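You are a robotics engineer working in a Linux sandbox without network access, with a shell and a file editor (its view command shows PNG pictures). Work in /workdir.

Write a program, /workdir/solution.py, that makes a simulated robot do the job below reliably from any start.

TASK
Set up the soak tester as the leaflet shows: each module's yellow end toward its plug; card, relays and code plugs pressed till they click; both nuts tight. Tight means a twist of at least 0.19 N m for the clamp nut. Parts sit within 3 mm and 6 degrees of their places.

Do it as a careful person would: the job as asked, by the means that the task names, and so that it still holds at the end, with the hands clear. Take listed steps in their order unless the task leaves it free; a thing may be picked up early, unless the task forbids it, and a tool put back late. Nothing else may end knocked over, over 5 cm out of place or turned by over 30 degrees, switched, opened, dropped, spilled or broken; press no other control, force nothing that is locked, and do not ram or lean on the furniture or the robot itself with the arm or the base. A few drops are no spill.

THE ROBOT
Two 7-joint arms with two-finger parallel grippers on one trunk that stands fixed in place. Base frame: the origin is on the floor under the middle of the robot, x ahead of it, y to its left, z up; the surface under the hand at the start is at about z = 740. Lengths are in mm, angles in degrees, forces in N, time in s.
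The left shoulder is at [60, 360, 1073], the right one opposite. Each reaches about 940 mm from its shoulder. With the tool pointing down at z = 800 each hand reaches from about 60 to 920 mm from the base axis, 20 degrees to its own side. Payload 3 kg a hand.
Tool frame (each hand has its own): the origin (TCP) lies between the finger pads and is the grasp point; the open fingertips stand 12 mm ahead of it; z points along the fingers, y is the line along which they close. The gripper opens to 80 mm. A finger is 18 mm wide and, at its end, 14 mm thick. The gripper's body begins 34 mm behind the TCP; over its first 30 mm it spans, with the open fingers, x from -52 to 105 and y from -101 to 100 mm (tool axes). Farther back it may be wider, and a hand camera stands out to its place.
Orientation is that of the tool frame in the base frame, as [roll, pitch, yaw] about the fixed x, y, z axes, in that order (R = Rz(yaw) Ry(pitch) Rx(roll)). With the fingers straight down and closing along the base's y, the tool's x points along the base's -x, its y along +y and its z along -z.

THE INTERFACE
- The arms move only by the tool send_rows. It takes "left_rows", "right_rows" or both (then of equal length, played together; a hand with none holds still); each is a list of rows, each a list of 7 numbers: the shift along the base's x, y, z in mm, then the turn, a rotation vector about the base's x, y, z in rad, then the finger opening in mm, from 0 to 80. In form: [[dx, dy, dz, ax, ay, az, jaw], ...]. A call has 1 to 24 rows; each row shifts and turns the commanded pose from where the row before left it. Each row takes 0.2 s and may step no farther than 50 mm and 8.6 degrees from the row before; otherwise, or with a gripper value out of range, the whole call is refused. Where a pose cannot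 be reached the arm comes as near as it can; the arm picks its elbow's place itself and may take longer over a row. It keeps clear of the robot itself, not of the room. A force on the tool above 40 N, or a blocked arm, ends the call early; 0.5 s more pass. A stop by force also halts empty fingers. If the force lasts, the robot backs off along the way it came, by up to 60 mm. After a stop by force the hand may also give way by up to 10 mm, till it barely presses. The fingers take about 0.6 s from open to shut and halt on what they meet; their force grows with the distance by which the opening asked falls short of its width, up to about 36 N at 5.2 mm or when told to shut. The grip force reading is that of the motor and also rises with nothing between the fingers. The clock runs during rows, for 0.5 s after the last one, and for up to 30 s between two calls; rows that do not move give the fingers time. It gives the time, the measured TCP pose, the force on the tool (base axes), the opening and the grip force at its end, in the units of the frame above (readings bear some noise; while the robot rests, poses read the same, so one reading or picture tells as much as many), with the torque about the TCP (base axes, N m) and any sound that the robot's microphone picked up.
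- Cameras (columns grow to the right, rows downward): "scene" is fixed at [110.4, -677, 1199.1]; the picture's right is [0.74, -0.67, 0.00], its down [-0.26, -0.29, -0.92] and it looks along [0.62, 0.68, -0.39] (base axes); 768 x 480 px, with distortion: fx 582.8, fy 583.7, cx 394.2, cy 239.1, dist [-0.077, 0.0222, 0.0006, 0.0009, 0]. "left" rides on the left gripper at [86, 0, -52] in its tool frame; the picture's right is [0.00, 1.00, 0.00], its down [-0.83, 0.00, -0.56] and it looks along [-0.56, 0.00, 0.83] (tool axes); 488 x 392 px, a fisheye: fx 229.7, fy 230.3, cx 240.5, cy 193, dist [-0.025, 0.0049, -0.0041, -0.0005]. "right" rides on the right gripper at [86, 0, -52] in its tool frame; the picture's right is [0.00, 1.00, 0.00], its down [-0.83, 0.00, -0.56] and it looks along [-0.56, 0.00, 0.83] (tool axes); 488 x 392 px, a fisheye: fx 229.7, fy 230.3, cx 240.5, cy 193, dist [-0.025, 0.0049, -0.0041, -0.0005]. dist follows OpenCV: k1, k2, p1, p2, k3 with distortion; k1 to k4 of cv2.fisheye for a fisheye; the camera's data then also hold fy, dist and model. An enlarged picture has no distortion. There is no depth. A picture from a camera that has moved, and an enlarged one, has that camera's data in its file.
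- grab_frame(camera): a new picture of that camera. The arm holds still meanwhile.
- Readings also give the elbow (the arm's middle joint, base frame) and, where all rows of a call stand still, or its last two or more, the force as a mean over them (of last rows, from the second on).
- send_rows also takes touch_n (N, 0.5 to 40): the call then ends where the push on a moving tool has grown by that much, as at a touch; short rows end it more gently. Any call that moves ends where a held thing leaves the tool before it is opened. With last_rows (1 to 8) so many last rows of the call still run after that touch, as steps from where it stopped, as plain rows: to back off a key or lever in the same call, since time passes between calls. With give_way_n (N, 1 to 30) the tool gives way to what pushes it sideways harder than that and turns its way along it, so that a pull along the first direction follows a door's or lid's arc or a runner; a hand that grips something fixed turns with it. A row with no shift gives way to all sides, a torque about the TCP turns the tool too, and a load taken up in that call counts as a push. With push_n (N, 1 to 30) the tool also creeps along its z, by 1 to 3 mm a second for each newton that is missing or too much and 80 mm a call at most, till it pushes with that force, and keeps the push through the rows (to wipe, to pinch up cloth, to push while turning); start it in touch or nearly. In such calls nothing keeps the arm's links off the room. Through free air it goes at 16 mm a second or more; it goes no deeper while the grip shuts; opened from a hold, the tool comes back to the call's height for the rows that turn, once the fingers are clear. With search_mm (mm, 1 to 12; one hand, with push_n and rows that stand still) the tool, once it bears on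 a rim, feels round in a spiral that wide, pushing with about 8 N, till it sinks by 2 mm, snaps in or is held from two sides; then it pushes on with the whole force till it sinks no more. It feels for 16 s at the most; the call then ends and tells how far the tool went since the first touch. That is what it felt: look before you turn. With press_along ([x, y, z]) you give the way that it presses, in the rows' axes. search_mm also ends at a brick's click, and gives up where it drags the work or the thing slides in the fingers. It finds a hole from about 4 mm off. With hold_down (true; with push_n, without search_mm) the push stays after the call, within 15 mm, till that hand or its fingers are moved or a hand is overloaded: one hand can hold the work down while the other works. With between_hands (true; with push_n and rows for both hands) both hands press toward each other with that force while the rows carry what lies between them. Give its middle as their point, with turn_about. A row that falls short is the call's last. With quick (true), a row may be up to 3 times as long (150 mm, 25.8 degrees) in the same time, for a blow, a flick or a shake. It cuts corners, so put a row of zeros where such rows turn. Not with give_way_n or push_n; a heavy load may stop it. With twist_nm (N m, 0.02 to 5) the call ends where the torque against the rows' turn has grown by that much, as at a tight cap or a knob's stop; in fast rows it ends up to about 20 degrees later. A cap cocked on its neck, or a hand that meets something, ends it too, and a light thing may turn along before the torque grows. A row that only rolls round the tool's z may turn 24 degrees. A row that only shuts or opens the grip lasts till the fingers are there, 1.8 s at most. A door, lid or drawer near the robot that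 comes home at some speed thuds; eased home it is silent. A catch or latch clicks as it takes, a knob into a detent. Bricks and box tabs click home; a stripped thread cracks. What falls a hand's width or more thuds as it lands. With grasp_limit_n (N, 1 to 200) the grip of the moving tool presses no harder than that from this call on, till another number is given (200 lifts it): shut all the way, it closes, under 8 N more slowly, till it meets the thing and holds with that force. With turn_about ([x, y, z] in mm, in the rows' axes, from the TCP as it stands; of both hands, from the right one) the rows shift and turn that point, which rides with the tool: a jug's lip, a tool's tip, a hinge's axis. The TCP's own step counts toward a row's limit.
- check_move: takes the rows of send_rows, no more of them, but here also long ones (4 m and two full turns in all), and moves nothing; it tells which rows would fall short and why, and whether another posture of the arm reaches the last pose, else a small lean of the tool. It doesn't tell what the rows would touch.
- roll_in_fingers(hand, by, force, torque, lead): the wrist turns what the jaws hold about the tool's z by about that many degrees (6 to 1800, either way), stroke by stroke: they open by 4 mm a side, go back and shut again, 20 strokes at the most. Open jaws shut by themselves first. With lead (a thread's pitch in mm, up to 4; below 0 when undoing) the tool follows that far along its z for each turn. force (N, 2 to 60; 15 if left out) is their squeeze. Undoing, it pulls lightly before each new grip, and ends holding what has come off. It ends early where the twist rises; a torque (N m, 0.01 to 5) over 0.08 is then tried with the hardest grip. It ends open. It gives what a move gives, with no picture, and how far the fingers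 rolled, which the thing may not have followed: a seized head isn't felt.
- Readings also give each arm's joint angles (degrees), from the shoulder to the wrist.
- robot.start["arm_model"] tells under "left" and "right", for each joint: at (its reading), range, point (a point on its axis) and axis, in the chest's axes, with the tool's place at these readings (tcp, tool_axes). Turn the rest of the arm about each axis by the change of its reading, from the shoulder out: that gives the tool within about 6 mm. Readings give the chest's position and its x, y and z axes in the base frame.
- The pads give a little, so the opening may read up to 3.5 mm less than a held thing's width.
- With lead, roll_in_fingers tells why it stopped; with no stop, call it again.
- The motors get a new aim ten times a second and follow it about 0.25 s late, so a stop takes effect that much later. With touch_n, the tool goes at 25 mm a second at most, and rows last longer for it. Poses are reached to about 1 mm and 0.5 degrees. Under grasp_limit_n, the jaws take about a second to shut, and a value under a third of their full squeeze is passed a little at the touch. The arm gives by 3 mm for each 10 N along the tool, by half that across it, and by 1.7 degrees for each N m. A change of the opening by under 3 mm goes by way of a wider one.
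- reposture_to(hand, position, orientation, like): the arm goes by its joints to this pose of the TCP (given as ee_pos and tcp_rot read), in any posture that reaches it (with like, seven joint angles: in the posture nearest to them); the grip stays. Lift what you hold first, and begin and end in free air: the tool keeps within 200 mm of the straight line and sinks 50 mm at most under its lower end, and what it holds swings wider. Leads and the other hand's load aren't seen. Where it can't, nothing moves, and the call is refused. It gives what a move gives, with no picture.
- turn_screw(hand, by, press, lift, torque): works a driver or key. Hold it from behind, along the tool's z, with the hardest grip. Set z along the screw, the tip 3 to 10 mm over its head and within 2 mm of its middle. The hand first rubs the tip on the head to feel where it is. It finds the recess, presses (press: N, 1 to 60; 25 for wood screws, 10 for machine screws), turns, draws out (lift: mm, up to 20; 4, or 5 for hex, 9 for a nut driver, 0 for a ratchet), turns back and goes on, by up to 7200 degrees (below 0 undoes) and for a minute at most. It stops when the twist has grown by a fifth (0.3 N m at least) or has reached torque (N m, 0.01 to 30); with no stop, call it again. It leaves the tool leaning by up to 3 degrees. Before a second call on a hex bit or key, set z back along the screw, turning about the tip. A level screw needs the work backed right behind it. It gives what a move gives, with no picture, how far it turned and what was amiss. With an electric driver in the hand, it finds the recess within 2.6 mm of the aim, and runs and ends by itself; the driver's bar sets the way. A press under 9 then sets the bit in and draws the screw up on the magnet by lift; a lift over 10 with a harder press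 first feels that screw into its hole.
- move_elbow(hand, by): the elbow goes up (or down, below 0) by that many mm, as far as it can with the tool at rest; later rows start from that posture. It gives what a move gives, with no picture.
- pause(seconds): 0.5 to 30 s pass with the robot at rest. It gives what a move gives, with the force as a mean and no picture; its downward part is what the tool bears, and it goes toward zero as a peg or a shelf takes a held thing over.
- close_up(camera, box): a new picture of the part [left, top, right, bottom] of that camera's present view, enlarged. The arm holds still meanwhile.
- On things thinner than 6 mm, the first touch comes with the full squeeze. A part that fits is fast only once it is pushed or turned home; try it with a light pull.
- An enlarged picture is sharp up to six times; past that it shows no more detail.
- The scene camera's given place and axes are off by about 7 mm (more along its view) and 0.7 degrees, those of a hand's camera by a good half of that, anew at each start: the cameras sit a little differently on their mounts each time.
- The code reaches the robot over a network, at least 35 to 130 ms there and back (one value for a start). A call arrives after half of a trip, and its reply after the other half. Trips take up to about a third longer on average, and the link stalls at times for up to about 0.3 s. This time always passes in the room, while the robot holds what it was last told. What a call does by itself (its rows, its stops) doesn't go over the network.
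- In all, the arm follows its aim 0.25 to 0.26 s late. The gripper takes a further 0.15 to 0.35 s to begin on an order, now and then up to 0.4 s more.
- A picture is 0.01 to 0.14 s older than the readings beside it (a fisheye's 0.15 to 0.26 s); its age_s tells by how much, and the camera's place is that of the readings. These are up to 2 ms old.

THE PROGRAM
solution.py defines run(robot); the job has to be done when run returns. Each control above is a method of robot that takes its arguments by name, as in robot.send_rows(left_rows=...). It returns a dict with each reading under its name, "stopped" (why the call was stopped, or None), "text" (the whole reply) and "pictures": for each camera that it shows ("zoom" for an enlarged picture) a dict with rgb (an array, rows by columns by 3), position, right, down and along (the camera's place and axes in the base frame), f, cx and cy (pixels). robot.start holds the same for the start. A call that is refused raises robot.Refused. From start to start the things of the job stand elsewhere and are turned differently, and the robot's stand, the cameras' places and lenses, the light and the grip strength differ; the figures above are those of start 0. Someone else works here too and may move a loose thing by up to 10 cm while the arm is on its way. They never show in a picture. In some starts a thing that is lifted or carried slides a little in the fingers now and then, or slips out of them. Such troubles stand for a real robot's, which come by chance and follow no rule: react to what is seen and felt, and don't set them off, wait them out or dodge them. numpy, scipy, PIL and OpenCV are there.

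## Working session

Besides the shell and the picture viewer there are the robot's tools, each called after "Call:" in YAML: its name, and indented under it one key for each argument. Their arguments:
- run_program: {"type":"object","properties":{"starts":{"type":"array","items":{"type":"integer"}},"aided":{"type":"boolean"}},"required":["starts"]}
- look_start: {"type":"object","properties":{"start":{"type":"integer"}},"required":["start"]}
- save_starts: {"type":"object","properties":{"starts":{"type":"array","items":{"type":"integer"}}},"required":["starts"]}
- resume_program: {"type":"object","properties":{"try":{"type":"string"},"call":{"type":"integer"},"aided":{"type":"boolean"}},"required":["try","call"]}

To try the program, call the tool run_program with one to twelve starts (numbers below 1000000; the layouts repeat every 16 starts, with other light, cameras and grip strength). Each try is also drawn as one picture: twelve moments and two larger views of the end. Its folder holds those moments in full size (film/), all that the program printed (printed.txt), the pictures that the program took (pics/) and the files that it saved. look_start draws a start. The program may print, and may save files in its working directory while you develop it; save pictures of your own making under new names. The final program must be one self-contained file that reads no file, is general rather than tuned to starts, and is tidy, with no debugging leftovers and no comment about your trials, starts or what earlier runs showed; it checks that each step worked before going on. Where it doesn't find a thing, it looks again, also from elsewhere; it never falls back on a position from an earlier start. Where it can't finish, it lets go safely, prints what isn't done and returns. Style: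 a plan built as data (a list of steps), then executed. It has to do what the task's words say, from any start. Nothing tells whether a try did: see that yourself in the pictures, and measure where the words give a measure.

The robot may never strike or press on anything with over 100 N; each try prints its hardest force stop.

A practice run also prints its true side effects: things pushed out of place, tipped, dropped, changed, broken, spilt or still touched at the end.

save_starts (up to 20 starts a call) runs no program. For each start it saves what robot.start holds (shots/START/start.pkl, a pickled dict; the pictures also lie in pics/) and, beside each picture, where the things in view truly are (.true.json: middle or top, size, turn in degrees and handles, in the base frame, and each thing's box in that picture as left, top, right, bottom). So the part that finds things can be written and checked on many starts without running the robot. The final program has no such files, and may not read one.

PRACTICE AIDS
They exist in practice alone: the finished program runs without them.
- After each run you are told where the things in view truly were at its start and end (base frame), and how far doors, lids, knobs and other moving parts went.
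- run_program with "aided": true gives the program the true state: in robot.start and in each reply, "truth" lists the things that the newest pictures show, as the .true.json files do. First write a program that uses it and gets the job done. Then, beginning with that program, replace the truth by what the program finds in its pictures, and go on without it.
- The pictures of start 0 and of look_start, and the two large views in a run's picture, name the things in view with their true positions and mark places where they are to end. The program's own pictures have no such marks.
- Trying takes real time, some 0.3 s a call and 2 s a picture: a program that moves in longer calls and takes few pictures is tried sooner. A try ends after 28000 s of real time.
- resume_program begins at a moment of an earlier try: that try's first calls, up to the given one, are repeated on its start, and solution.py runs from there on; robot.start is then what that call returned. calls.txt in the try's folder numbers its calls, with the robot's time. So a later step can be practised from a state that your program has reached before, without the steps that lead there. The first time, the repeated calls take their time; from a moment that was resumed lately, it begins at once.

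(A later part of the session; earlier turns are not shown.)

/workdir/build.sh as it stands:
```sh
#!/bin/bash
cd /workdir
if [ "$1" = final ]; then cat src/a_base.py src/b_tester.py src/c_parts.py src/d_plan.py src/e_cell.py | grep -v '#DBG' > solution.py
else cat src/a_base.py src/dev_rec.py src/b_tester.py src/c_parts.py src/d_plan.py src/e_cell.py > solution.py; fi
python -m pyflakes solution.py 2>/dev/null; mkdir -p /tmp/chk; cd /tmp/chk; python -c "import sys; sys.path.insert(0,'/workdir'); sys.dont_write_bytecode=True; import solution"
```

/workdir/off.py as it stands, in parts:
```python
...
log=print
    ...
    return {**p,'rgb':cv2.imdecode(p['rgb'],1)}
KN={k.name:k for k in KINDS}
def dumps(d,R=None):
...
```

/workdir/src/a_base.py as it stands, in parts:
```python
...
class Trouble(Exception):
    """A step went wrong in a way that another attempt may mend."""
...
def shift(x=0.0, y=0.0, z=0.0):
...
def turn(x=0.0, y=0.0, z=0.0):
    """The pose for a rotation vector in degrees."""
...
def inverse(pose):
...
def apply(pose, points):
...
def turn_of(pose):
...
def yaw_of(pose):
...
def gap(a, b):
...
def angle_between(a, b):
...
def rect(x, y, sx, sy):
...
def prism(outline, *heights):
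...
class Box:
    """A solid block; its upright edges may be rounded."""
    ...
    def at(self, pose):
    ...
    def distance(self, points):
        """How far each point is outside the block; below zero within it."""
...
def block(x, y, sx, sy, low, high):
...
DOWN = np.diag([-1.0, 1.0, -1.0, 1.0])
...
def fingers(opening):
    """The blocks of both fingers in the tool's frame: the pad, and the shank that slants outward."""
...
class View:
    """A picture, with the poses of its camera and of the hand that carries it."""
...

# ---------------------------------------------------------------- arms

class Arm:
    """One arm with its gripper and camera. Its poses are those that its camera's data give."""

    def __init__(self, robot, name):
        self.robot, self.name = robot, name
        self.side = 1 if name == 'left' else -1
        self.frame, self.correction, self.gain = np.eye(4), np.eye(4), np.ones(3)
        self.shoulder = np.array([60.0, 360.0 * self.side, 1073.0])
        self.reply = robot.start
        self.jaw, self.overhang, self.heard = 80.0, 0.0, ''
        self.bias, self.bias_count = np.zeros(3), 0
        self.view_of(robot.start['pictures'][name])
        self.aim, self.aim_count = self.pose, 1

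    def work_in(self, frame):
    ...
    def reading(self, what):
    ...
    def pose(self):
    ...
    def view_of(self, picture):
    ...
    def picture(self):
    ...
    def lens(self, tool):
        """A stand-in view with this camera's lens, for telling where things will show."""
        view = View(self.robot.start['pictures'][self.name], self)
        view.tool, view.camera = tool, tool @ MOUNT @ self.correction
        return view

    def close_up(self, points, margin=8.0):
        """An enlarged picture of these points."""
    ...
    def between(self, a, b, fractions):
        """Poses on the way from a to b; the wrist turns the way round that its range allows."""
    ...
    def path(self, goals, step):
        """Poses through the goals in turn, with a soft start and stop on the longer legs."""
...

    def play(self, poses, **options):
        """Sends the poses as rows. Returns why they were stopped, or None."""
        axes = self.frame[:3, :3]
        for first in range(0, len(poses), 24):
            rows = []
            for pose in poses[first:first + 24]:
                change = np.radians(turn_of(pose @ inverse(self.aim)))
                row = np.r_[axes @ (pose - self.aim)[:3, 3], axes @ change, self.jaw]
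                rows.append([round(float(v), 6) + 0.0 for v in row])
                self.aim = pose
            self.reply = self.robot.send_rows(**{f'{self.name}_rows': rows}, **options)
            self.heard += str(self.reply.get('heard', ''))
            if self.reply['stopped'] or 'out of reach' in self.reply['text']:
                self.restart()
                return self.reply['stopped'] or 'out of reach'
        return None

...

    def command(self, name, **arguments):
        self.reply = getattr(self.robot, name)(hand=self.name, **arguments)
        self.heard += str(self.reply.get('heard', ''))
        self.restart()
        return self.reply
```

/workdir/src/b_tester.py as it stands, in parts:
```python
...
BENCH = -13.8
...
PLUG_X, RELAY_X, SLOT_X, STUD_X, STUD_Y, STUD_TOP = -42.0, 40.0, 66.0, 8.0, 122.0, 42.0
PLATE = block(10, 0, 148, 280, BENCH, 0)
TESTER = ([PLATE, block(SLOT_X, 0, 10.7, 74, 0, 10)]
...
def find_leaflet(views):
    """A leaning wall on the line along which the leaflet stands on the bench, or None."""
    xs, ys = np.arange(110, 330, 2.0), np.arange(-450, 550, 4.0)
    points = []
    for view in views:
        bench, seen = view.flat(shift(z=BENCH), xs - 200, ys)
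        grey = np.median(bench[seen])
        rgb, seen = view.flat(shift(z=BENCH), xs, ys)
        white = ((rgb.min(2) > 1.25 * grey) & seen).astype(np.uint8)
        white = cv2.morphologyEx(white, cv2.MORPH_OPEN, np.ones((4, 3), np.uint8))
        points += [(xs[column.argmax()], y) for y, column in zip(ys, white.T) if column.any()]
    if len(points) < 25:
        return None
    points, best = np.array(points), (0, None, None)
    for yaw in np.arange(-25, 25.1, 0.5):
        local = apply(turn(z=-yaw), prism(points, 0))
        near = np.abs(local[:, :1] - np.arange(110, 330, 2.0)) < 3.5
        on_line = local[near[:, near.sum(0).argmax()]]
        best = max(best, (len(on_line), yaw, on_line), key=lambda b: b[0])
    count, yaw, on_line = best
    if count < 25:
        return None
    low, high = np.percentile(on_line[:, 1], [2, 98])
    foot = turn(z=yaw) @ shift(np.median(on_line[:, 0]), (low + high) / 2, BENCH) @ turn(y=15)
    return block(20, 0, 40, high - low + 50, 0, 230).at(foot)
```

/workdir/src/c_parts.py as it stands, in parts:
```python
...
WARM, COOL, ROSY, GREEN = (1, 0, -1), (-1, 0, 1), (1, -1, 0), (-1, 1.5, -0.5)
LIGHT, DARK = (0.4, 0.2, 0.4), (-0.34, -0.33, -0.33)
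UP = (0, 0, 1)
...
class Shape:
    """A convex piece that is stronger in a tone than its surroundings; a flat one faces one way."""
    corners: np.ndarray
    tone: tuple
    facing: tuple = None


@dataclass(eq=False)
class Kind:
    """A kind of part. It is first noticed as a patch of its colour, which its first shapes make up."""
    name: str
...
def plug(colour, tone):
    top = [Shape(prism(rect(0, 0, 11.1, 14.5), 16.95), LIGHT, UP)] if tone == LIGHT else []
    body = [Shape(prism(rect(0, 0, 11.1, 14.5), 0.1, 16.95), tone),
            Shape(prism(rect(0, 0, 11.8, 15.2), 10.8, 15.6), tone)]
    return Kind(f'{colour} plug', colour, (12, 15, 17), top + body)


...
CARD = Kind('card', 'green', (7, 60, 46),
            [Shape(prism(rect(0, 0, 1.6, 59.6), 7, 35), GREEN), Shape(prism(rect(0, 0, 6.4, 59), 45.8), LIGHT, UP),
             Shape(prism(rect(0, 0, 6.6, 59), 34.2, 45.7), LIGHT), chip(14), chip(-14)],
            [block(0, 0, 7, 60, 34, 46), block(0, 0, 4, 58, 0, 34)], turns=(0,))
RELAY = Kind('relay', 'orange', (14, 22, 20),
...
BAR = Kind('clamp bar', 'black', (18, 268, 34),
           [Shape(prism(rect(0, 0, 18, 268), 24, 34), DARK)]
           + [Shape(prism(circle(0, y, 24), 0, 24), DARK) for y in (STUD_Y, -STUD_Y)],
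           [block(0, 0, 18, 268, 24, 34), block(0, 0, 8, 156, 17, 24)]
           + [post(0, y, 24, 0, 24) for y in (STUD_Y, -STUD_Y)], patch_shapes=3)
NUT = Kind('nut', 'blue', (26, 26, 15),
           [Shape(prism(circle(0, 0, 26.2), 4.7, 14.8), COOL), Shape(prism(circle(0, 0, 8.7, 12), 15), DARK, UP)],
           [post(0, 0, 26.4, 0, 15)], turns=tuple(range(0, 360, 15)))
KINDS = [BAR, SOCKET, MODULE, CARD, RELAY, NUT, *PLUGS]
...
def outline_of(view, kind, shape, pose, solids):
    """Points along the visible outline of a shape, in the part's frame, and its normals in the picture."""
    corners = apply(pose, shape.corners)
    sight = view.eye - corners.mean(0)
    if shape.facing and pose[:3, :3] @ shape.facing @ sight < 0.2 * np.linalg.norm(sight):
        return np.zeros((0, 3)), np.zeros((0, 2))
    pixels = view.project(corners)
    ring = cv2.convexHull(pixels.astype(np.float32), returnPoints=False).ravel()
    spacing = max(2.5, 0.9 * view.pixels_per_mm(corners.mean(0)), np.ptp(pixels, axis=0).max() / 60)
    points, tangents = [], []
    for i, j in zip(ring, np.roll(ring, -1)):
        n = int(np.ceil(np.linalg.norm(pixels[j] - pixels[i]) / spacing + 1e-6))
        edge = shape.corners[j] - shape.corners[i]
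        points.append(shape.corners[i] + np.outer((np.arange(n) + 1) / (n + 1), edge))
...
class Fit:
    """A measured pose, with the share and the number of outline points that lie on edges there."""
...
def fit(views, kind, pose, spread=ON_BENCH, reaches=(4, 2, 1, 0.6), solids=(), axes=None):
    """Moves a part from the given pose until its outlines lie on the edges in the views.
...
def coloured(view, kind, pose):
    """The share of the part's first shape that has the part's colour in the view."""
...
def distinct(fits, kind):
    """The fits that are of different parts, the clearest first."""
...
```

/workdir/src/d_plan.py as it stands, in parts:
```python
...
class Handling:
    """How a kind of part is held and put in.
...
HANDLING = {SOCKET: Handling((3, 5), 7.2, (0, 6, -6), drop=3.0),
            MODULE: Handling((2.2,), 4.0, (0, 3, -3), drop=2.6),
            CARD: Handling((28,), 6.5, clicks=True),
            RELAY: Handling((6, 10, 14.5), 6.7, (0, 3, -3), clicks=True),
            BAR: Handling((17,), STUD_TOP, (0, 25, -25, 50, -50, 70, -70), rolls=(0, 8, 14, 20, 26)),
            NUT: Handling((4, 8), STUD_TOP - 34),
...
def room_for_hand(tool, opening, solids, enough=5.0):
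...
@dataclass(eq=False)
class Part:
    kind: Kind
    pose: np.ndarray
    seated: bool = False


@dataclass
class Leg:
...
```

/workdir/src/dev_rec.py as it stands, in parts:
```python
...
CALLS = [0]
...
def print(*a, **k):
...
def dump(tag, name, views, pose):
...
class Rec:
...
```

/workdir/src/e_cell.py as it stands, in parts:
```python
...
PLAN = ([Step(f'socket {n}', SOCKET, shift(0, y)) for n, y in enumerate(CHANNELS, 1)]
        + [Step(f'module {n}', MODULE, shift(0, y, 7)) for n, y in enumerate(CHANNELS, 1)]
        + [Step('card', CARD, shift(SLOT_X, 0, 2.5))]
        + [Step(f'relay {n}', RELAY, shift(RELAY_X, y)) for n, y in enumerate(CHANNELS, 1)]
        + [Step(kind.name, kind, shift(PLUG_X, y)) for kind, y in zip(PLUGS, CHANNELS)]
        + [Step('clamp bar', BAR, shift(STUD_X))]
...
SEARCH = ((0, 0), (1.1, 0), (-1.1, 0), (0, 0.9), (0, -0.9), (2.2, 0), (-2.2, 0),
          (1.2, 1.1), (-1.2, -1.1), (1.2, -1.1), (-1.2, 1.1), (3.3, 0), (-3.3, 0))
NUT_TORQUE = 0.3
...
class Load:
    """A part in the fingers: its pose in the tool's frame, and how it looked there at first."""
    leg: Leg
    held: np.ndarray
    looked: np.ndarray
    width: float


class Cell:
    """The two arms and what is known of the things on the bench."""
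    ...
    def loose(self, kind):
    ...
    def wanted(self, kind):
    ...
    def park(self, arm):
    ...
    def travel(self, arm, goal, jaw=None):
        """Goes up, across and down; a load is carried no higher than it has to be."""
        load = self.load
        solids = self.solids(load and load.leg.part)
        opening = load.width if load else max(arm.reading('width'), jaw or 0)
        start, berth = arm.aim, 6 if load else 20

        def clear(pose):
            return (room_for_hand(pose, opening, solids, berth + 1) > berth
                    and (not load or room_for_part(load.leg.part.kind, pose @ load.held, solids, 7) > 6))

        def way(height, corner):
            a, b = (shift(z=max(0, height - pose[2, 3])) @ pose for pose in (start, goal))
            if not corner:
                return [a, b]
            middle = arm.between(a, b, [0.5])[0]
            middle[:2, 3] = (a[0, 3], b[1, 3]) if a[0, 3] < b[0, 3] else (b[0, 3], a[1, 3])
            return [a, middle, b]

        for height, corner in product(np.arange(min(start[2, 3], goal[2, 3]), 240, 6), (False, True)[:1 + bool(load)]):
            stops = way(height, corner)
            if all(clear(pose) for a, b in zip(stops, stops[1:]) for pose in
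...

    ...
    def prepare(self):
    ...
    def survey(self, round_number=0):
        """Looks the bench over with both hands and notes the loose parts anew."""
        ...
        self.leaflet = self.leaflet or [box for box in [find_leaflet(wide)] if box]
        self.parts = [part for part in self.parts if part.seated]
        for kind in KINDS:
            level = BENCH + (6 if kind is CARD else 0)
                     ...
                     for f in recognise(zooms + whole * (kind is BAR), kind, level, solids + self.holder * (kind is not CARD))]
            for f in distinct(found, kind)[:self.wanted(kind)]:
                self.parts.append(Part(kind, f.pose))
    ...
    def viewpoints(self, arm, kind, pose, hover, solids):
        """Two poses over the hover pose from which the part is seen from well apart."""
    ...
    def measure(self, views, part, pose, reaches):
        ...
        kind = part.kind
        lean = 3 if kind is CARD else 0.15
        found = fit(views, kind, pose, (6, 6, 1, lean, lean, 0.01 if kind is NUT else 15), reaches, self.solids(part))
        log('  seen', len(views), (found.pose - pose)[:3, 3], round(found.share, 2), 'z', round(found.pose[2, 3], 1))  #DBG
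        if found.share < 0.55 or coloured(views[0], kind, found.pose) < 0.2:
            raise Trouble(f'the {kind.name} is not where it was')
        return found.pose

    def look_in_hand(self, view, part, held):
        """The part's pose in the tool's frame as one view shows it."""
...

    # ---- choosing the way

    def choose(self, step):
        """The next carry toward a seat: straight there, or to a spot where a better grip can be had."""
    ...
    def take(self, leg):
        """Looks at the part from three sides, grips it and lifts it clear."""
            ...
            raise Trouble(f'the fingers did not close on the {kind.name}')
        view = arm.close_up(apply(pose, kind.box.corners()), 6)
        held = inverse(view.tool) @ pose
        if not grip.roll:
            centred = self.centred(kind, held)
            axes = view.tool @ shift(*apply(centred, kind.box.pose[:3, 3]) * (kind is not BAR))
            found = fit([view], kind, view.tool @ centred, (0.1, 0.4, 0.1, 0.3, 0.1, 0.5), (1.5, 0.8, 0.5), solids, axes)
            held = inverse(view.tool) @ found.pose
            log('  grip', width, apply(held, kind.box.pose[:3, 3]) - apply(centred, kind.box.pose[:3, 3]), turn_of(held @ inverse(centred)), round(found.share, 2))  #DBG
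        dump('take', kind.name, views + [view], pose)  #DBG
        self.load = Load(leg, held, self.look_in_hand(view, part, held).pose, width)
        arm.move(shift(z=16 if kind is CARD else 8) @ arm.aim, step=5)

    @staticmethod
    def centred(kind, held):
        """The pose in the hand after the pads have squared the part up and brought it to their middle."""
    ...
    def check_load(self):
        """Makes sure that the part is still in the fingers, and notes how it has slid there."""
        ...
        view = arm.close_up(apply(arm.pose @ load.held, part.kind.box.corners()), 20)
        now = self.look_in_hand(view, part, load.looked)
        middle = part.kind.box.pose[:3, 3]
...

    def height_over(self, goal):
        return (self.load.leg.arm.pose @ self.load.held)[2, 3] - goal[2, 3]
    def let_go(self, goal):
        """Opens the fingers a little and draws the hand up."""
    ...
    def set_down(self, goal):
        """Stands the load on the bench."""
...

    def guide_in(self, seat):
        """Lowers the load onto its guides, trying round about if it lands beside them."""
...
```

View /tmp/a.png

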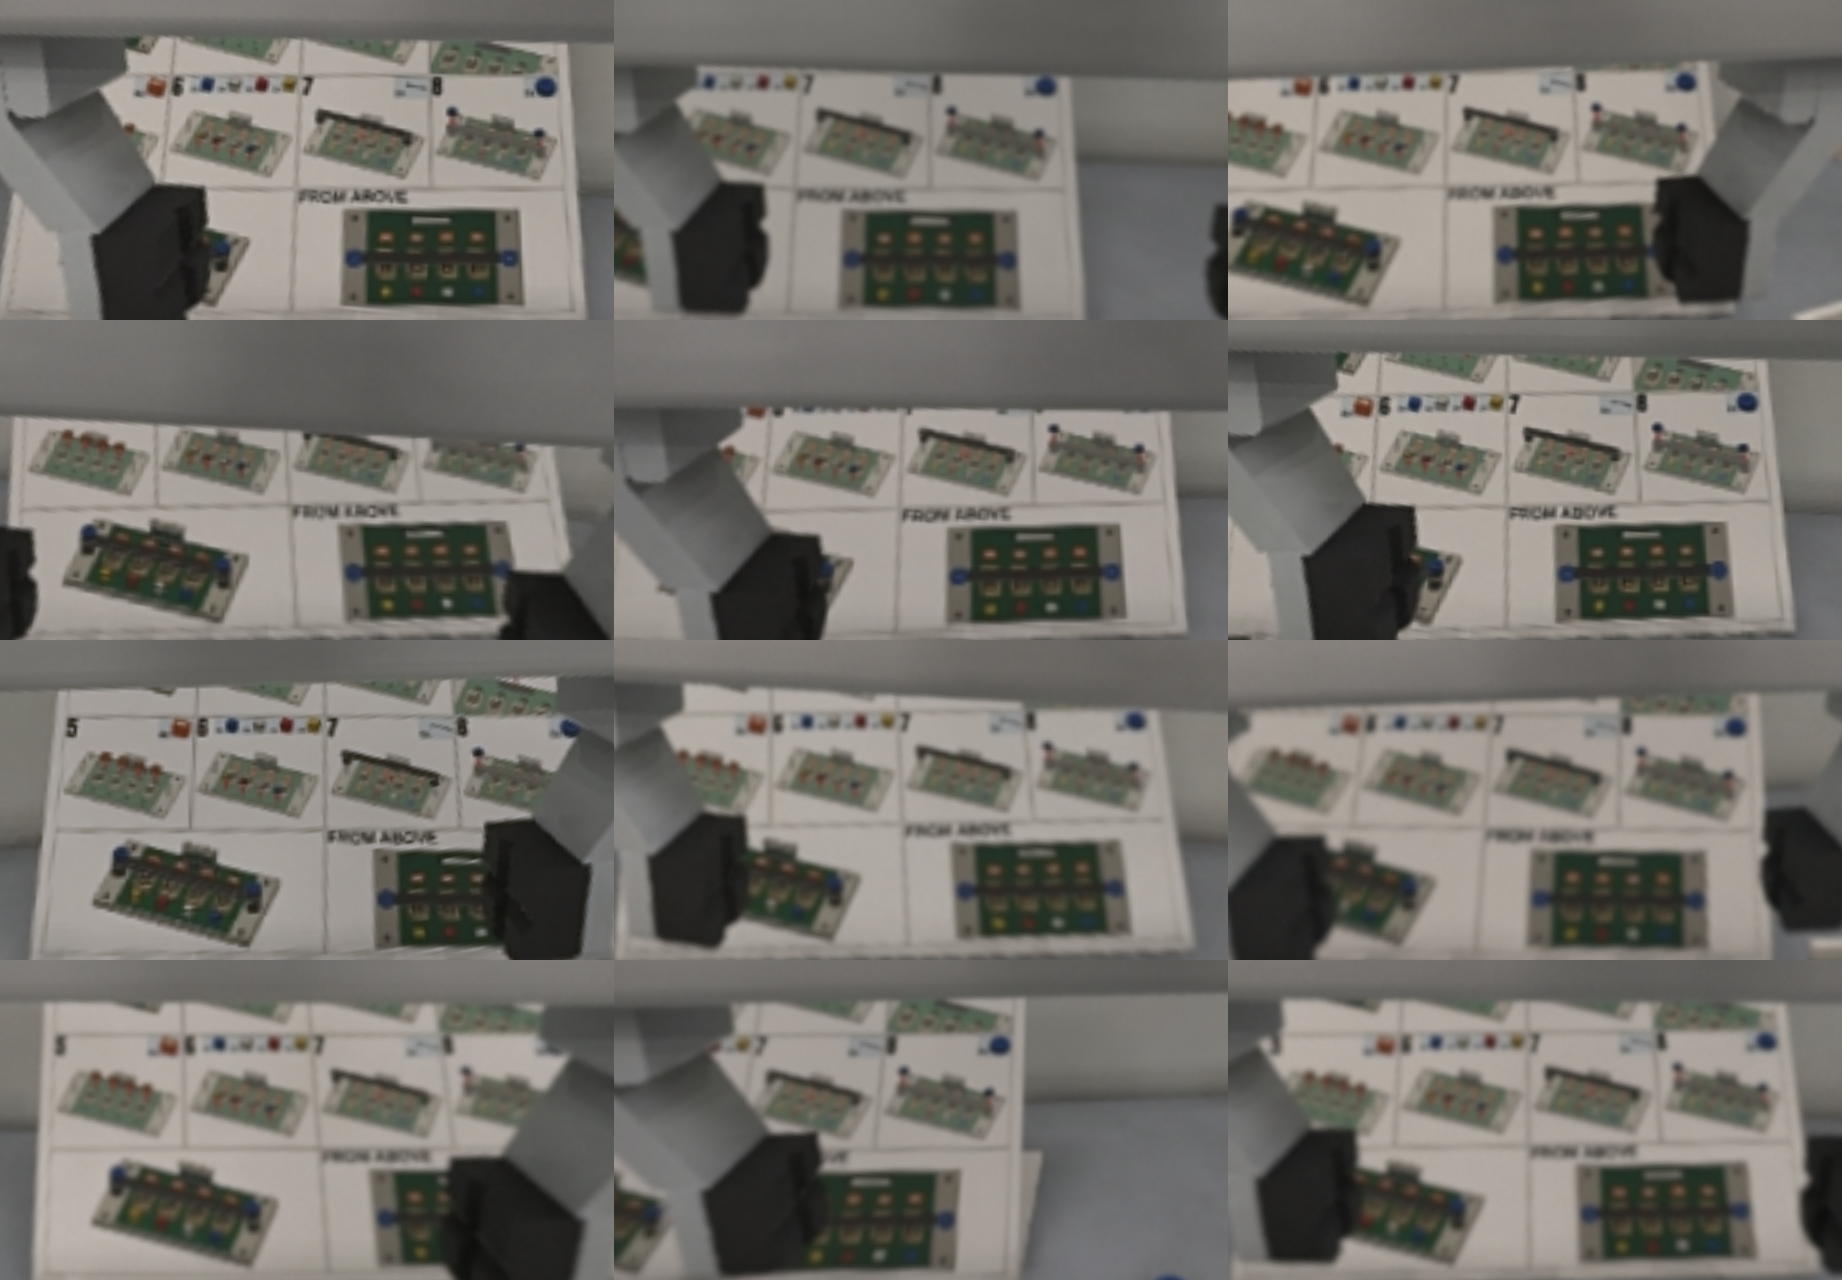

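```bash
cd /workdir && python - <<'E'
s=open('src/b_tester.py').read()
old=s[s.index("    low, high = np.percentile(on_line"):]
s=s.replace(old,"""    along = np.unique(on_line[:, 1].round())
    covered = np.abs(along[:, None] - along) < LEAFLET_WIDTH / 2
    along = along[covered[covered.sum(1).argmax()]]
    foot = turn(z=yaw) @ shift(np.median(on_line[:, 0]), (along[0] + along[-1]) / 2, BENCH) @ turn(y=15)
    return block(20, 0, 40, LEAFLET_WIDTH + 70, 0, 230).at(foot)
""").replace("PLATE = block(10","LEAFLET_WIDTH = 420.0\nPLATE = block(10")
open('src/b_tester.py','w').write(s)

s=open('src/a_base.py').read()
s=s.replace("""        self.view_of(robot.start['pictures'][name])
        self.aim, self.aim_count = self.pose, 1
""","""        self.first_picture = robot.start['pictures'][name]
        self.view_of(self.first_picture)
        self.aim, self.doubt = self.pose, SCATTER ** 2
""").replace("view = View(self.robot.start['pictures'][self.name], self)","view = View(self.first_picture, self)")
s=s.replace("""# ---------------------------------------------------------------- arms
""","""# ---------------------------------------------------------------- arms

SCATTER = 0.3

""")
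s=s.replace('''    """One arm with its gripper and camera. Its poses are those that its camera's data give."""''','''    """One arm with its gripper and camera. Its poses are those that its camera's data give.

    Rows are steps from the commanded pose, which no reading tells: the aim is the estimate of it,
    and the doubt that estimate's variance. The tool comes to rest within SCATTER of it.
    """''')
old=s[s.index("    def play(self"):]
s=s.replace(old,'''    def command(self, name, **arguments):
        try:
            self.reply = getattr(self.robot, name)(**arguments)
        except self.robot.Refused as refusal:
            raise Trouble(f'a move was refused: {refusal}') from None
        self.heard += str(self.reply.get('heard', ''))

    def restart(self):
        """After a stop the robot goes on from where the tool stands."""
        self.aim, self.doubt = self.pose, SCATTER ** 2

    def play(self, poses, **options):
        """Sends the poses as rows. Returns why they were stopped, or None."""
        axes = self.frame[:3, :3]
        for first in range(0, len(poses), 24):
            batch = poses[first:first + 24]
            rows = [np.r_[axes @ (b - a)[:3, 3], axes @ np.radians(turn_of(b @ inverse(a))), self.jaw]
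                    for a, b in zip([self.aim, *batch], batch)]
            self.command('send_rows', **{f'{self.name}_rows': (np.round(rows, 6) + 0.0).tolist()}, **options)
            self.aim = batch[-1]
            if self.reply['stopped'] or 'out of reach' in self.reply['text']:
                self.restart()
                return self.reply['stopped'] or 'out of reach'
        return None

    def move(self, *goals, step=40.0, jaw=None, **options):
        """Goes through free air and comes to rest; the readings then refine the aim."""
        self.jaw = self.jaw if jaw is None else float(np.clip(jaw, 0, 80))
        self.doubt += 0.005 + 0.3 * min(gap(self.aim, goals[-1]) / 200, 1)
        poses = self.path(goals, step)
        stopped = self.play(poses + poses[-1:] * 2, **options)
        if stopped:
            raise Trouble(f'the {self.name} arm was stopped: {stopped}')
        if np.linalg.norm(self.reading('wrist_force')) < 4:
            share = self.doubt / (self.doubt + SCATTER ** 2) if gap(self.aim, self.pose) < 2 else 1
            self.aim, self.doubt = self.between(self.aim, self.pose, [share])[0], share * SCATTER ** 2

    def feel(self, depth, force, step=1.0):
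        """Goes straight down by depth or until the push has grown by force, and eases the push.

        Tells whether it met something.
        """
        start, doubt = self.aim, self.doubt
        n = int(np.ceil(max(depth, step) / step))
        stopped = self.play([shift(z=-depth * (k + 1) / n) @ start for k in range(n)], touch_n=force)
        if stopped and 'as much as was asked' not in stopped:
            raise Trouble(f'the {self.name} arm was stopped: {stopped}')
        here = shift(z=self.pose[2, 3] - start[2, 3]) @ start
        if stopped:
            self.aim, self.doubt = here, doubt
        elif here[2, 3] > self.aim[2, 3] + 1.2:
            self.play([here, here])
        return self.aim is here

    def set_jaw(self, opening):
        self.jaw = float(np.clip(opening, 0, 80))
        self.play([self.aim] * 5)
        return float(self.reading('width'))
''')
open('src/a_base.py','w').write(s)

s=open('src/c_parts.py').read()
s=s.replace('''    """A convex piece that is stronger in a tone than its surroundings; a flat one faces one way."""
    corners: np.ndarray
    tone: tuple
    facing: tuple = None
''','''    """A convex piece that is stronger in a tone than its surroundings; a flat one faces one way.

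    One that stands out only because it is lit from above is of no use in the hand's shadow.
    """
    corners: np.ndarray
    tone: tuple
    facing: tuple = None
    lit: bool = False
''')
s=s.replace("[Shape(prism(rect(0, 0, 11.1, 14.5), 16.95), LIGHT, UP)]","[Shape(prism(rect(0, 0, 11.4, 14.6), 16.8), LIGHT, UP, lit=True)]")
s=s.replace("""            [Shape(prism(rect(0, 0, 1.6, 59.6), 7, 35), GREEN), Shape(prism(rect(0, 0, 6.4, 59), 45.8), LIGHT, UP),
""","""            [Shape(prism(rect(0, 0, 1.6, 59.6), 7, 35), GREEN),
             Shape(prism(rect(0, 0, 6.4, 59), 45.8), LIGHT, UP, lit=True),
""")
s=s.replace("""    if shape.facing and pose[:3, :3] @ shape.facing @ sight < 0.2 * np.linalg.norm(sight):
""","""    averted = shape.facing and pose[:3, :3] @ shape.facing @ sight < 0.2 * np.linalg.norm(sight)
    if averted or shape.lit and gap(view.tool, pose) < kind.size[2] + 45:
""")
open('src/c_parts.py','w').write(s)

s=open('src/d_plan.py').read()
s=s.replace("MODULE: Handling((2.2,), 4.0, (0, 3, -3), drop=2.6),","MODULE: Handling((3,), 4.0, (0, 3, -3), drop=1.75),")
open('src/d_plan.py','w').write(s)

s=open('src/e_cell.py').read()
s=s.replace('''    """A part in the fingers: its pose in the tool's frame, and how it looked there at first."""
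    leg: Leg
    held: np.ndarray
    looked: np.ndarray
    width: float
''','''    """A part in the fingers: its pose in the tool's frame, how well it fitted that, and the opening."""
    leg: Leg
    held: np.ndarray
    share: float
    width: float
''')
s=s.replace("""        for height, corner in product(np.arange(min(start[2, 3], goal[2, 3]), 240, 6), (False, True)[:1 + bool(load)]):
""","""        lowest = min(start[2, 3], goal[2, 3])
        if load and gap(start, goal) > 30:
            lowest = max(lowest, BENCH + 24 + goal[2, 3] - (goal @ load.held)[2, 3])
        for height, corner in product(np.arange(lowest, 240, 6), (False, True) if load else (False,)):
""")
s=s.replace("""        self.parts = [part for part in self.parts if part.seated]
""","""        self.parts = [part for part in self.parts if part.seated or part.astray]
        dump('survey', 'bar', [v for zooms, whole in seen for v in zooms + whole], None)  #DBG
""")
s=s.replace("""            for f in distinct(found, kind)[:self.wanted(kind)]:""","""            for f in distinct(found, kind)[:self.wanted(kind) - len(self.loose(kind))]:""")
s=s.replace("lean = 3 if kind is CARD else 0.15","lean = 3 if kind is CARD or part.astray else 0.15")
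s=s.replace("""        if found.share < 0.55 or coloured(views[0], kind, found.pose) < 0.2:
            raise""","""        if found.share < 0.55 or coloured(views[0], kind, found.pose) < 0.2:
            part.astray = False
            raise""")
old=s[s.index("    def look_in_hand"):s.index("    # ---- choosing the way")]
s=s.replace(old,'''    def look_in_hand(self, view, part, held, pivoting=False):
        """The part's pose in the tool's frame. One view doesn't tell its distance, so it is taken to
        have slid straight up or down, unless it is known to have turned between the pads too."""
        about = view.tool if part.kind is BAR else view.tool @ held @ part.kind.box.pose
        axes = shift(*about[:3, 3]) @ turn(z=yaw_of(view.tool @ DOWN))
        spread = (1, 0.5, 3, 0.3, 6, 0.7) if pivoting or part.kind is BAR else (0.02, 0.5, 3, 0.3, 0.02, 0.5)
        found = fit([view], part.kind, view.tool @ held, spread, (4, 2, 1, 0.6, 0.4), self.solids(part), axes)
        return Fit(inverse(view.tool) @ found.pose, found.share, found.count)

''')
old=s[s.index("        view = arm.close_up(apply(pose, kind.box.corners()), 6)"):s.index("    @staticmethod")]
s=s.replace(old,'''        view = arm.close_up(apply(pose, kind.box.corners()), 6)
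        held = self.centred(kind, inverse(view.tool) @ pose)
        found = self.look_in_hand(view, part, held)
        log('  grip', width, (view.tool @ (found.pose - held))[:3, 3], turn_of(found.pose @ inverse(held)), round(found.share, 2))  #DBG
        dump('take', kind.name, views + [view], pose)  #DBG
        self.load = Load(leg, found.pose, found.share, width)
        arm.move(shift(z=16 if kind is CARD or part.astray else 8) @ arm.aim, step=5)
        part.astray = False

''')
old=s[s.index("        now = self.look_in_hand(view, part, load.looked)"):s.index("    def height_over")]
s=s.replace(old,'''        now = self.look_in_hand(view, part, load.held)
        if now.share < 0.65 * load.share:
            log('  PIVOT?', round(now.share, 2))  #DBG
            now = self.look_in_hand(view, part, now.pose, pivoting=True)
        log('  hand', (view.tool @ (now.pose - load.held))[:3, 3], turn_of(now.pose @ inverse(load.held)), round(now.share, 2), arm.reading('width'))  #DBG
        dump('hand', part.kind.name, [view], view.tool @ load.held)  #DBG
        if now.share > 0.6 * load.share:
            load.held = now.pose

''')
old=s[s.index("    def guide_in"):]
s=s.replace(old,'''    def hover(self, seat):
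        """Brings the load over its seat and sees how it lies in the fingers."""
        load = self.load
        self.travel(load.leg.arm, shift(z=HANDLING[load.leg.part.kind].entry + 8) @ seat @ inverse(load.held))
        self.check_load()

    def guide_in(self, seat):
        """Lowers the load onto its guides, trying round about if it lands beside them."""
        load = self.load
        arm, kind = load.leg.arm, load.leg.part.kind
        how, solids = HANDLING[kind], self.solids(load.leg.part)
        tool = seat @ inverse(load.held)
        release = next((lift for lift in np.arange(0, how.drop, 0.25)
                        if room_for_hand(shift(z=lift - arm.overhang) @ tool, load.width + 5, solids) > 0.2), how.drop)
        for n, across in enumerate(SEARCH):
            if n % 3 == 2:
                self.check_load()
                tool = seat @ inverse(load.held)
            aim = shift(*apply(turn(z=yaw_of(tool @ DOWN)), [*across, 0])) @ tool
            for height in (5, 3.5, 2)[n > 0:]:
                arm.move(shift(z=how.entry + height) @ aim, step=2)
            log('  over', across, (arm.pose - aim)[:2, 3], end='')  #DBG
            arm.feel(how.entry + 2 - (release - 0.5 if release else -3), 10 if how.clicks else 7)
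            log(' left', round(self.height_over(seat), 2), 'of', release, (arm.pose - aim)[:2, 3], arm.reading('wrist_force'), arm.heard)  #DBG
            if self.height_over(seat) < max(release + 1, how.entry - 3):
                return release
            arm.move(shift(z=how.entry + 4 - self.height_over(seat)) @ arm.aim, step=2)
        raise Trouble(f'the {kind.name} does not go in')

    def press_home(self, seat):
        arm = self.load.leg.arm
        for force in (15, 22, 30):
            if 'snap' not in arm.heard:
                arm.feel(self.height_over(seat) + 0.7 * force, force)
                log('  press', force, round(self.height_over(seat), 2), arm.heard)  #DBG
        if 'snap' not in arm.heard:
            raise Trouble('no click was heard')

    def tighten(self, seat):
        load = self.load
        arm = load.leg.arm
        for height in (5, 3.5, 2):
            arm.move(shift(z=HANDLING[NUT].entry + height) @ seat @ inverse(load.held), step=2)
        arm.feel(9, 4)
        log('  on stud', round(self.height_over(seat), 2), (arm.pose @ load.held - seat)[:2, 3], arm.reading('wrist_force'), CALLS[0])  #DBG
        arm.close_up(apply(seat, NUT.box.corners()), 15)  #DBG
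        for _ in range(4):
            arm.command('roll_in_fingers', hand=arm.name, by=1500, force=20, torque=NUT_TORQUE, lead=1.25)
            arm.restart()
            reply = arm.reply
            log('  roll', round(self.height_over(seat), 2), reply['stopped'], [l for l in reply['text'].split('\\n') if not l.startswith(('left_', 'right_', 'chest'))], arm.reading('width'))  #DBG
            if 'twist' in reply['text'] or reply['stopped']:
                break
        arm.jaw = float(arm.reading('width'))
        self.load.width = arm.jaw

    def inspect(self, arm, part):
        """Looks from two sides whether a part lies as it should."""
        kind, seat, solids = part.kind, part.pose, self.solids(part)
        corners = apply(seat, kind.box.corners())
        views = [arm.close_up(corners, 12)]
        arm.move(self.viewpoints(arm, kind, seat, arm.aim, solids)[1], step=25)
        views.append(arm.close_up(corners, 12))
        found = fit(views, kind, seat, (2, 2, 2, 4, 4, 0.01 if kind is NUT else 4), (3, 1.5, 0.8, 0.5), solids)
        off = inverse(seat) @ found.pose
        log('  seated', off[:3, 3], turn_of(off), round(found.share, 2))  #DBG
        dump('seated', kind.name, views, seat)  #DBG
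        if found.share < 0.5 or np.hypot(*off[:2, 3]) > 2 or off[2, 3] > 1.3 or angle_between(seat, found.pose) > 3.5:
            part.pose, part.astray = found.pose, True
            raise Trouble(f'the {kind.name} does not lie right')

    def seat(self, leg):
        """Puts the load in its place and makes sure that it sits there."""
        arm, part, seat = leg.arm, leg.part, leg.goal
        clicks = HANDLING[part.kind].clicks
        self.hover(seat)
        arm.heard = ''
        if part.kind is NUT:
            self.tighten(seat)
        else:
            release = self.guide_in(seat)
            if clicks:
                self.press_home(seat)
            elif self.height_over(seat) > release + 1:
                arm.feel(self.height_over(seat) - release + 6, 12)
                log('  more', round(self.height_over(seat), 2))  #DBG
        self.let_go(seat)
        if not clicks:
            self.inspect(arm, part)
        part.seated = True

    def recover(self):
        """After trouble: gets the hand empty and clear."""
        arm, load = self.busy, self.load
        if load and abs(arm.reading('width') - load.width) < 3:
            part = load.leg.part
            if PLATE.distance((arm.pose @ load.held)[None, :3, 3] * [1, 1, 0])[0] < 1:
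                arm.move(shift(z=HANDLING[part.kind].entry + 8) @ arm.aim, step=4)
            self.set_down(part.pose)
        else:
            self.load = None
            arm.set_jaw(arm.reading('width') + 6)
            arm.move(shift(z=max(0, 90 - arm.aim[2, 3])) @ arm.aim, step=10)
            arm.picture()  #DBG

    def carry_out(self, step):
        """Does one step of the plan. Tells whether it is done."""
        surveys, troubled = 0, False
        for _ in range(10):
            try:
                if troubled:
                    self.recover()
                    if not any(part.astray for part in self.parts):
                        self.survey(surveys)
                        surveys += 1
                    troubled = False
                leg = self.choose(step)
                if leg is None:
                    raise Trouble(f'no {step.kind.name} is within reach')
                log(step.name, 'call', CALLS[0], leg.arm.name, 'final' if leg.final else f'via {leg.goal[:2, 3]}', round(leg.cost, 1), leg.start[:2, 3], round(yaw_of(leg.start)), 'grip', leg.grip.width, leg.grip.tool[:3, 3], turn_of(leg.grip.tool @ DOWN).round())  #DBG
                self.take(leg)
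                if leg.final:
                    self.seat(leg)
                    return True
                self.set_down(leg.goal)
            except Trouble as trouble:
                print(f'{step.name}: {trouble}')
                log('TROUBLE call', CALLS[0], self.busy.pose[:3, 3], self.busy.heard)  #DBG
                troubled = True
                if surveys > 2:  #DBG
                    break  #DBG
        return False


def run(robot):
    robot = Rec(robot)  #DBG
    cell = resumed(robot)  #DBG
    if cell is None:  #DBG
        cell = Cell(robot)
        cell.prepare()
        cell.survey()
    for n, step in enumerate(PLAN):
        if n < sum(p.seated for p in cell.parts):  #DBG
            continue  #DBG
        keep(cell)  #DBG
        if not cell.carry_out(step):
            print('not done:', step.name)
            break
    cell.park(cell.busy)
''')
open('src/e_cell.py','w').write(s)
s=open('src/d_plan.py').read()
s=s.replace('''class Part:
    kind: Kind
    pose: np.ndarray
    seated: bool = False
''','''class Part:
    """A part is astray when it lies on the tester but not in its seat."""
    kind: Kind
    pose: np.ndarray
    seated: bool = False
    astray: bool = False
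''')
open('src/d_plan.py','w').write(s)
s=open('src/dev_rec.py').read()
s+='''
RESUME = None
_STATES = open('states.pkl', 'wb')
def keep(cell):
    arms = [{k: v for k, v in vars(a).items() if k != 'robot'} for a in cell.arms]
    for a in arms:
        a['reply'] = {k: v for k, v in a['reply'].items() if k != 'pictures'}
        a['first_picture'] = {**a['first_picture'], 'rgb': np.zeros_like(a['first_picture']['rgb'])}
    box = lambda bs: [(b.pose, b.half, b.radius) for b in bs]
    st = dict(call=CALLS[0], arms=arms, parts=[(p.kind.name, {k: v for k, v in vars(p).items() if k != 'kind'}) for p in cell.parts], holder=box(cell.holder), leaflet=box(cell.leaflet), busy=cell.arms.index(cell.busy))
    _pk.dump((CALLS[0], _zl.compress(_pk.dumps(st))), _STATES); _STATES.flush()
def resumed(robot):
    if RESUME is None: return None
    import base64
    st = _pk.loads(_zl.decompress(base64.b64decode(RESUME)))
    real = Arm.__init__; Arm.__init__ = lambda s, r, n: None
    cell = Cell(robot); Arm.__init__ = real
    for a, d in zip(cell.arms, st['arms']): vars(a).update(d); a.robot = robot
    names = {k.name: k for k in KINDS}
    cell.parts = [Part(names[n], **d) for n, d in st['parts']]
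    cell.holder = [Box(*b) for b in st['holder']]; cell.leaflet = [Box(*b) for b in st['leaflet']]; cell.busy = cell.arms[st['busy']]
    log('resumed at', st['call'])
    return cell
'''
open('src/dev_rec.py','w').write(s)
open('resume.py','w').write('''# usage: resume.py run call  -> builds the dev program with that run's state
import sys, glob, pickle, base64, os
os.system('./build.sh')
f=open(glob.glob(f'runs/{sys.argv[1]}*')[0]+'/states.pkl','rb'); S={}
while True:
    try: c,z=pickle.load(f); S[c]=z
    except EOFError: break
print(list(S))
s=open('solution.py').read().replace('RESUME = None','RESUME = %r'%base64.b64encode(S[int(sys.argv[2])]).decode())
open('solution.py','w').write(s)
''')
open('lg','w').write('''#!/bin/bash
for d in /workdir/runs/$1*; do echo "== $d"; sed 's/  */ /g' $d/log.txt | grep -v '^ seen [12]' | cut -c1-${W:-200}; done
''')
E
chmod +x lg; sed -i "s/KN={k.name:k for k in KINDS}/KN={k.name:k for k in KINDS}; KN['bar']=BAR/" off.py; ./build.sh
```

```text
(no output)
```

Call:
run_program:
  starts: [0]

```text
start 0: the program ran to its end; ended at 991 s after 626 calls; force stops 0; side effects: none; picture: runs/013_start0/film.png
truly, at the start (base frame, mm): test socket middle [614.0, 19.0, 745.0], turned -75.0 degrees; test socket middle [685.0, 115.0, 745.0], turned -122.0 degrees; test socket middle [823.0, 154.0, 745.0], turned -64.0 degrees; test socket middle [688.0, 200.0, 745.0], turned -62.0 degrees; reference module middle [620.0, 279.0, 744.0], turned -121.0 degrees; reference module middle [790.0, 374.0, 744.0], turned -111.0 degrees; reference module middle [740.0, 274.0, 744.0], turned -57.0 degrees; reference module middle [683.0, 350.0, 744.0], turned -99.0 degrees; clamp bar middle [913.0, 123.0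, 757.0], turned -82.0 degrees; logger card middle [903.0, -392.0, 769.0], turned -111.0 degrees; relay middle [743.0, -256.0, 750.0], turned -107.0 degrees; relay middle [792.0, -270.0, 750.0], turned -82.0 degrees; relay middle [671.0, -253.0, 750.0], turned -86.0 degrees; relay middle [835.0, -330.0, 750.0], turned -73.0 degrees; code plug middle [597.0, -299.0, 748.0], turned -85.0 degrees; code plug middle [645.0, -131.0, 748.0], turned -115.0 degrees
truly, at the end (base frame, mm): test socket middle [780.0, 21.0, 759.0], turned -90.0 degrees; test socket middle [780.0, -75.0, 759.0], turned -90.0 degrees; test socket middle [780.0, -122.0, 759.0], turned -90.0 degrees; test socket middle [780.0, -26.0, 759.0], turned 90.0 degrees; reference module middle [652.0, 231.0, 744.0], turned -116.0 degrees; reference module middle [780.0, 22.0, 766.0], turned -90.0 degrees; reference module middle [741.0, 273.0, 744.0], turned -57.0 degrees; reference module middle [765.0, 306.0, 744.0], turned -100.0 degrees; clamp bar middle [913.0, 123.0, 757.0], turned -82.0 degrees; logger card middle [903.0, -392.0, 769.0], turned -111.0 degrees; relay middle [743.0, -256.0, 750.0], turned -107.0 degrees; relay middle [792.0, -270.0, 750.0], turned -82.0 degrees; relay middle [671.0, -253.0, 750.0], turned -86.0 degrees; relay middle [835.0, -330.0, 750.0], turned -73.0 degrees; code plug middle [597.0, -299.0, 748.0], turned -85.0 degrees; code plug middle [645.0, -131.0, 748.0], turned -115.0 degrees
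socket 2: the right arm was stopped: stopped in row 7 (right hand): the held thing left the tool; the commanded pose is now the measured one
module 1: the module is not where it was
module 1: the module does not lie right
module 1: the module does not go in
module 1: the module does not go in
module 1: the module does not go in
module 1: the module does not go in
module 1: the left arm was stopped: stopped in row 13 (left hand): the held thing left the tool; the commanded pose is now the measured one
module 1: the module is not where it was
module 1: the module is not where it was
module 1: the module is not where it was
not done: module 1
```

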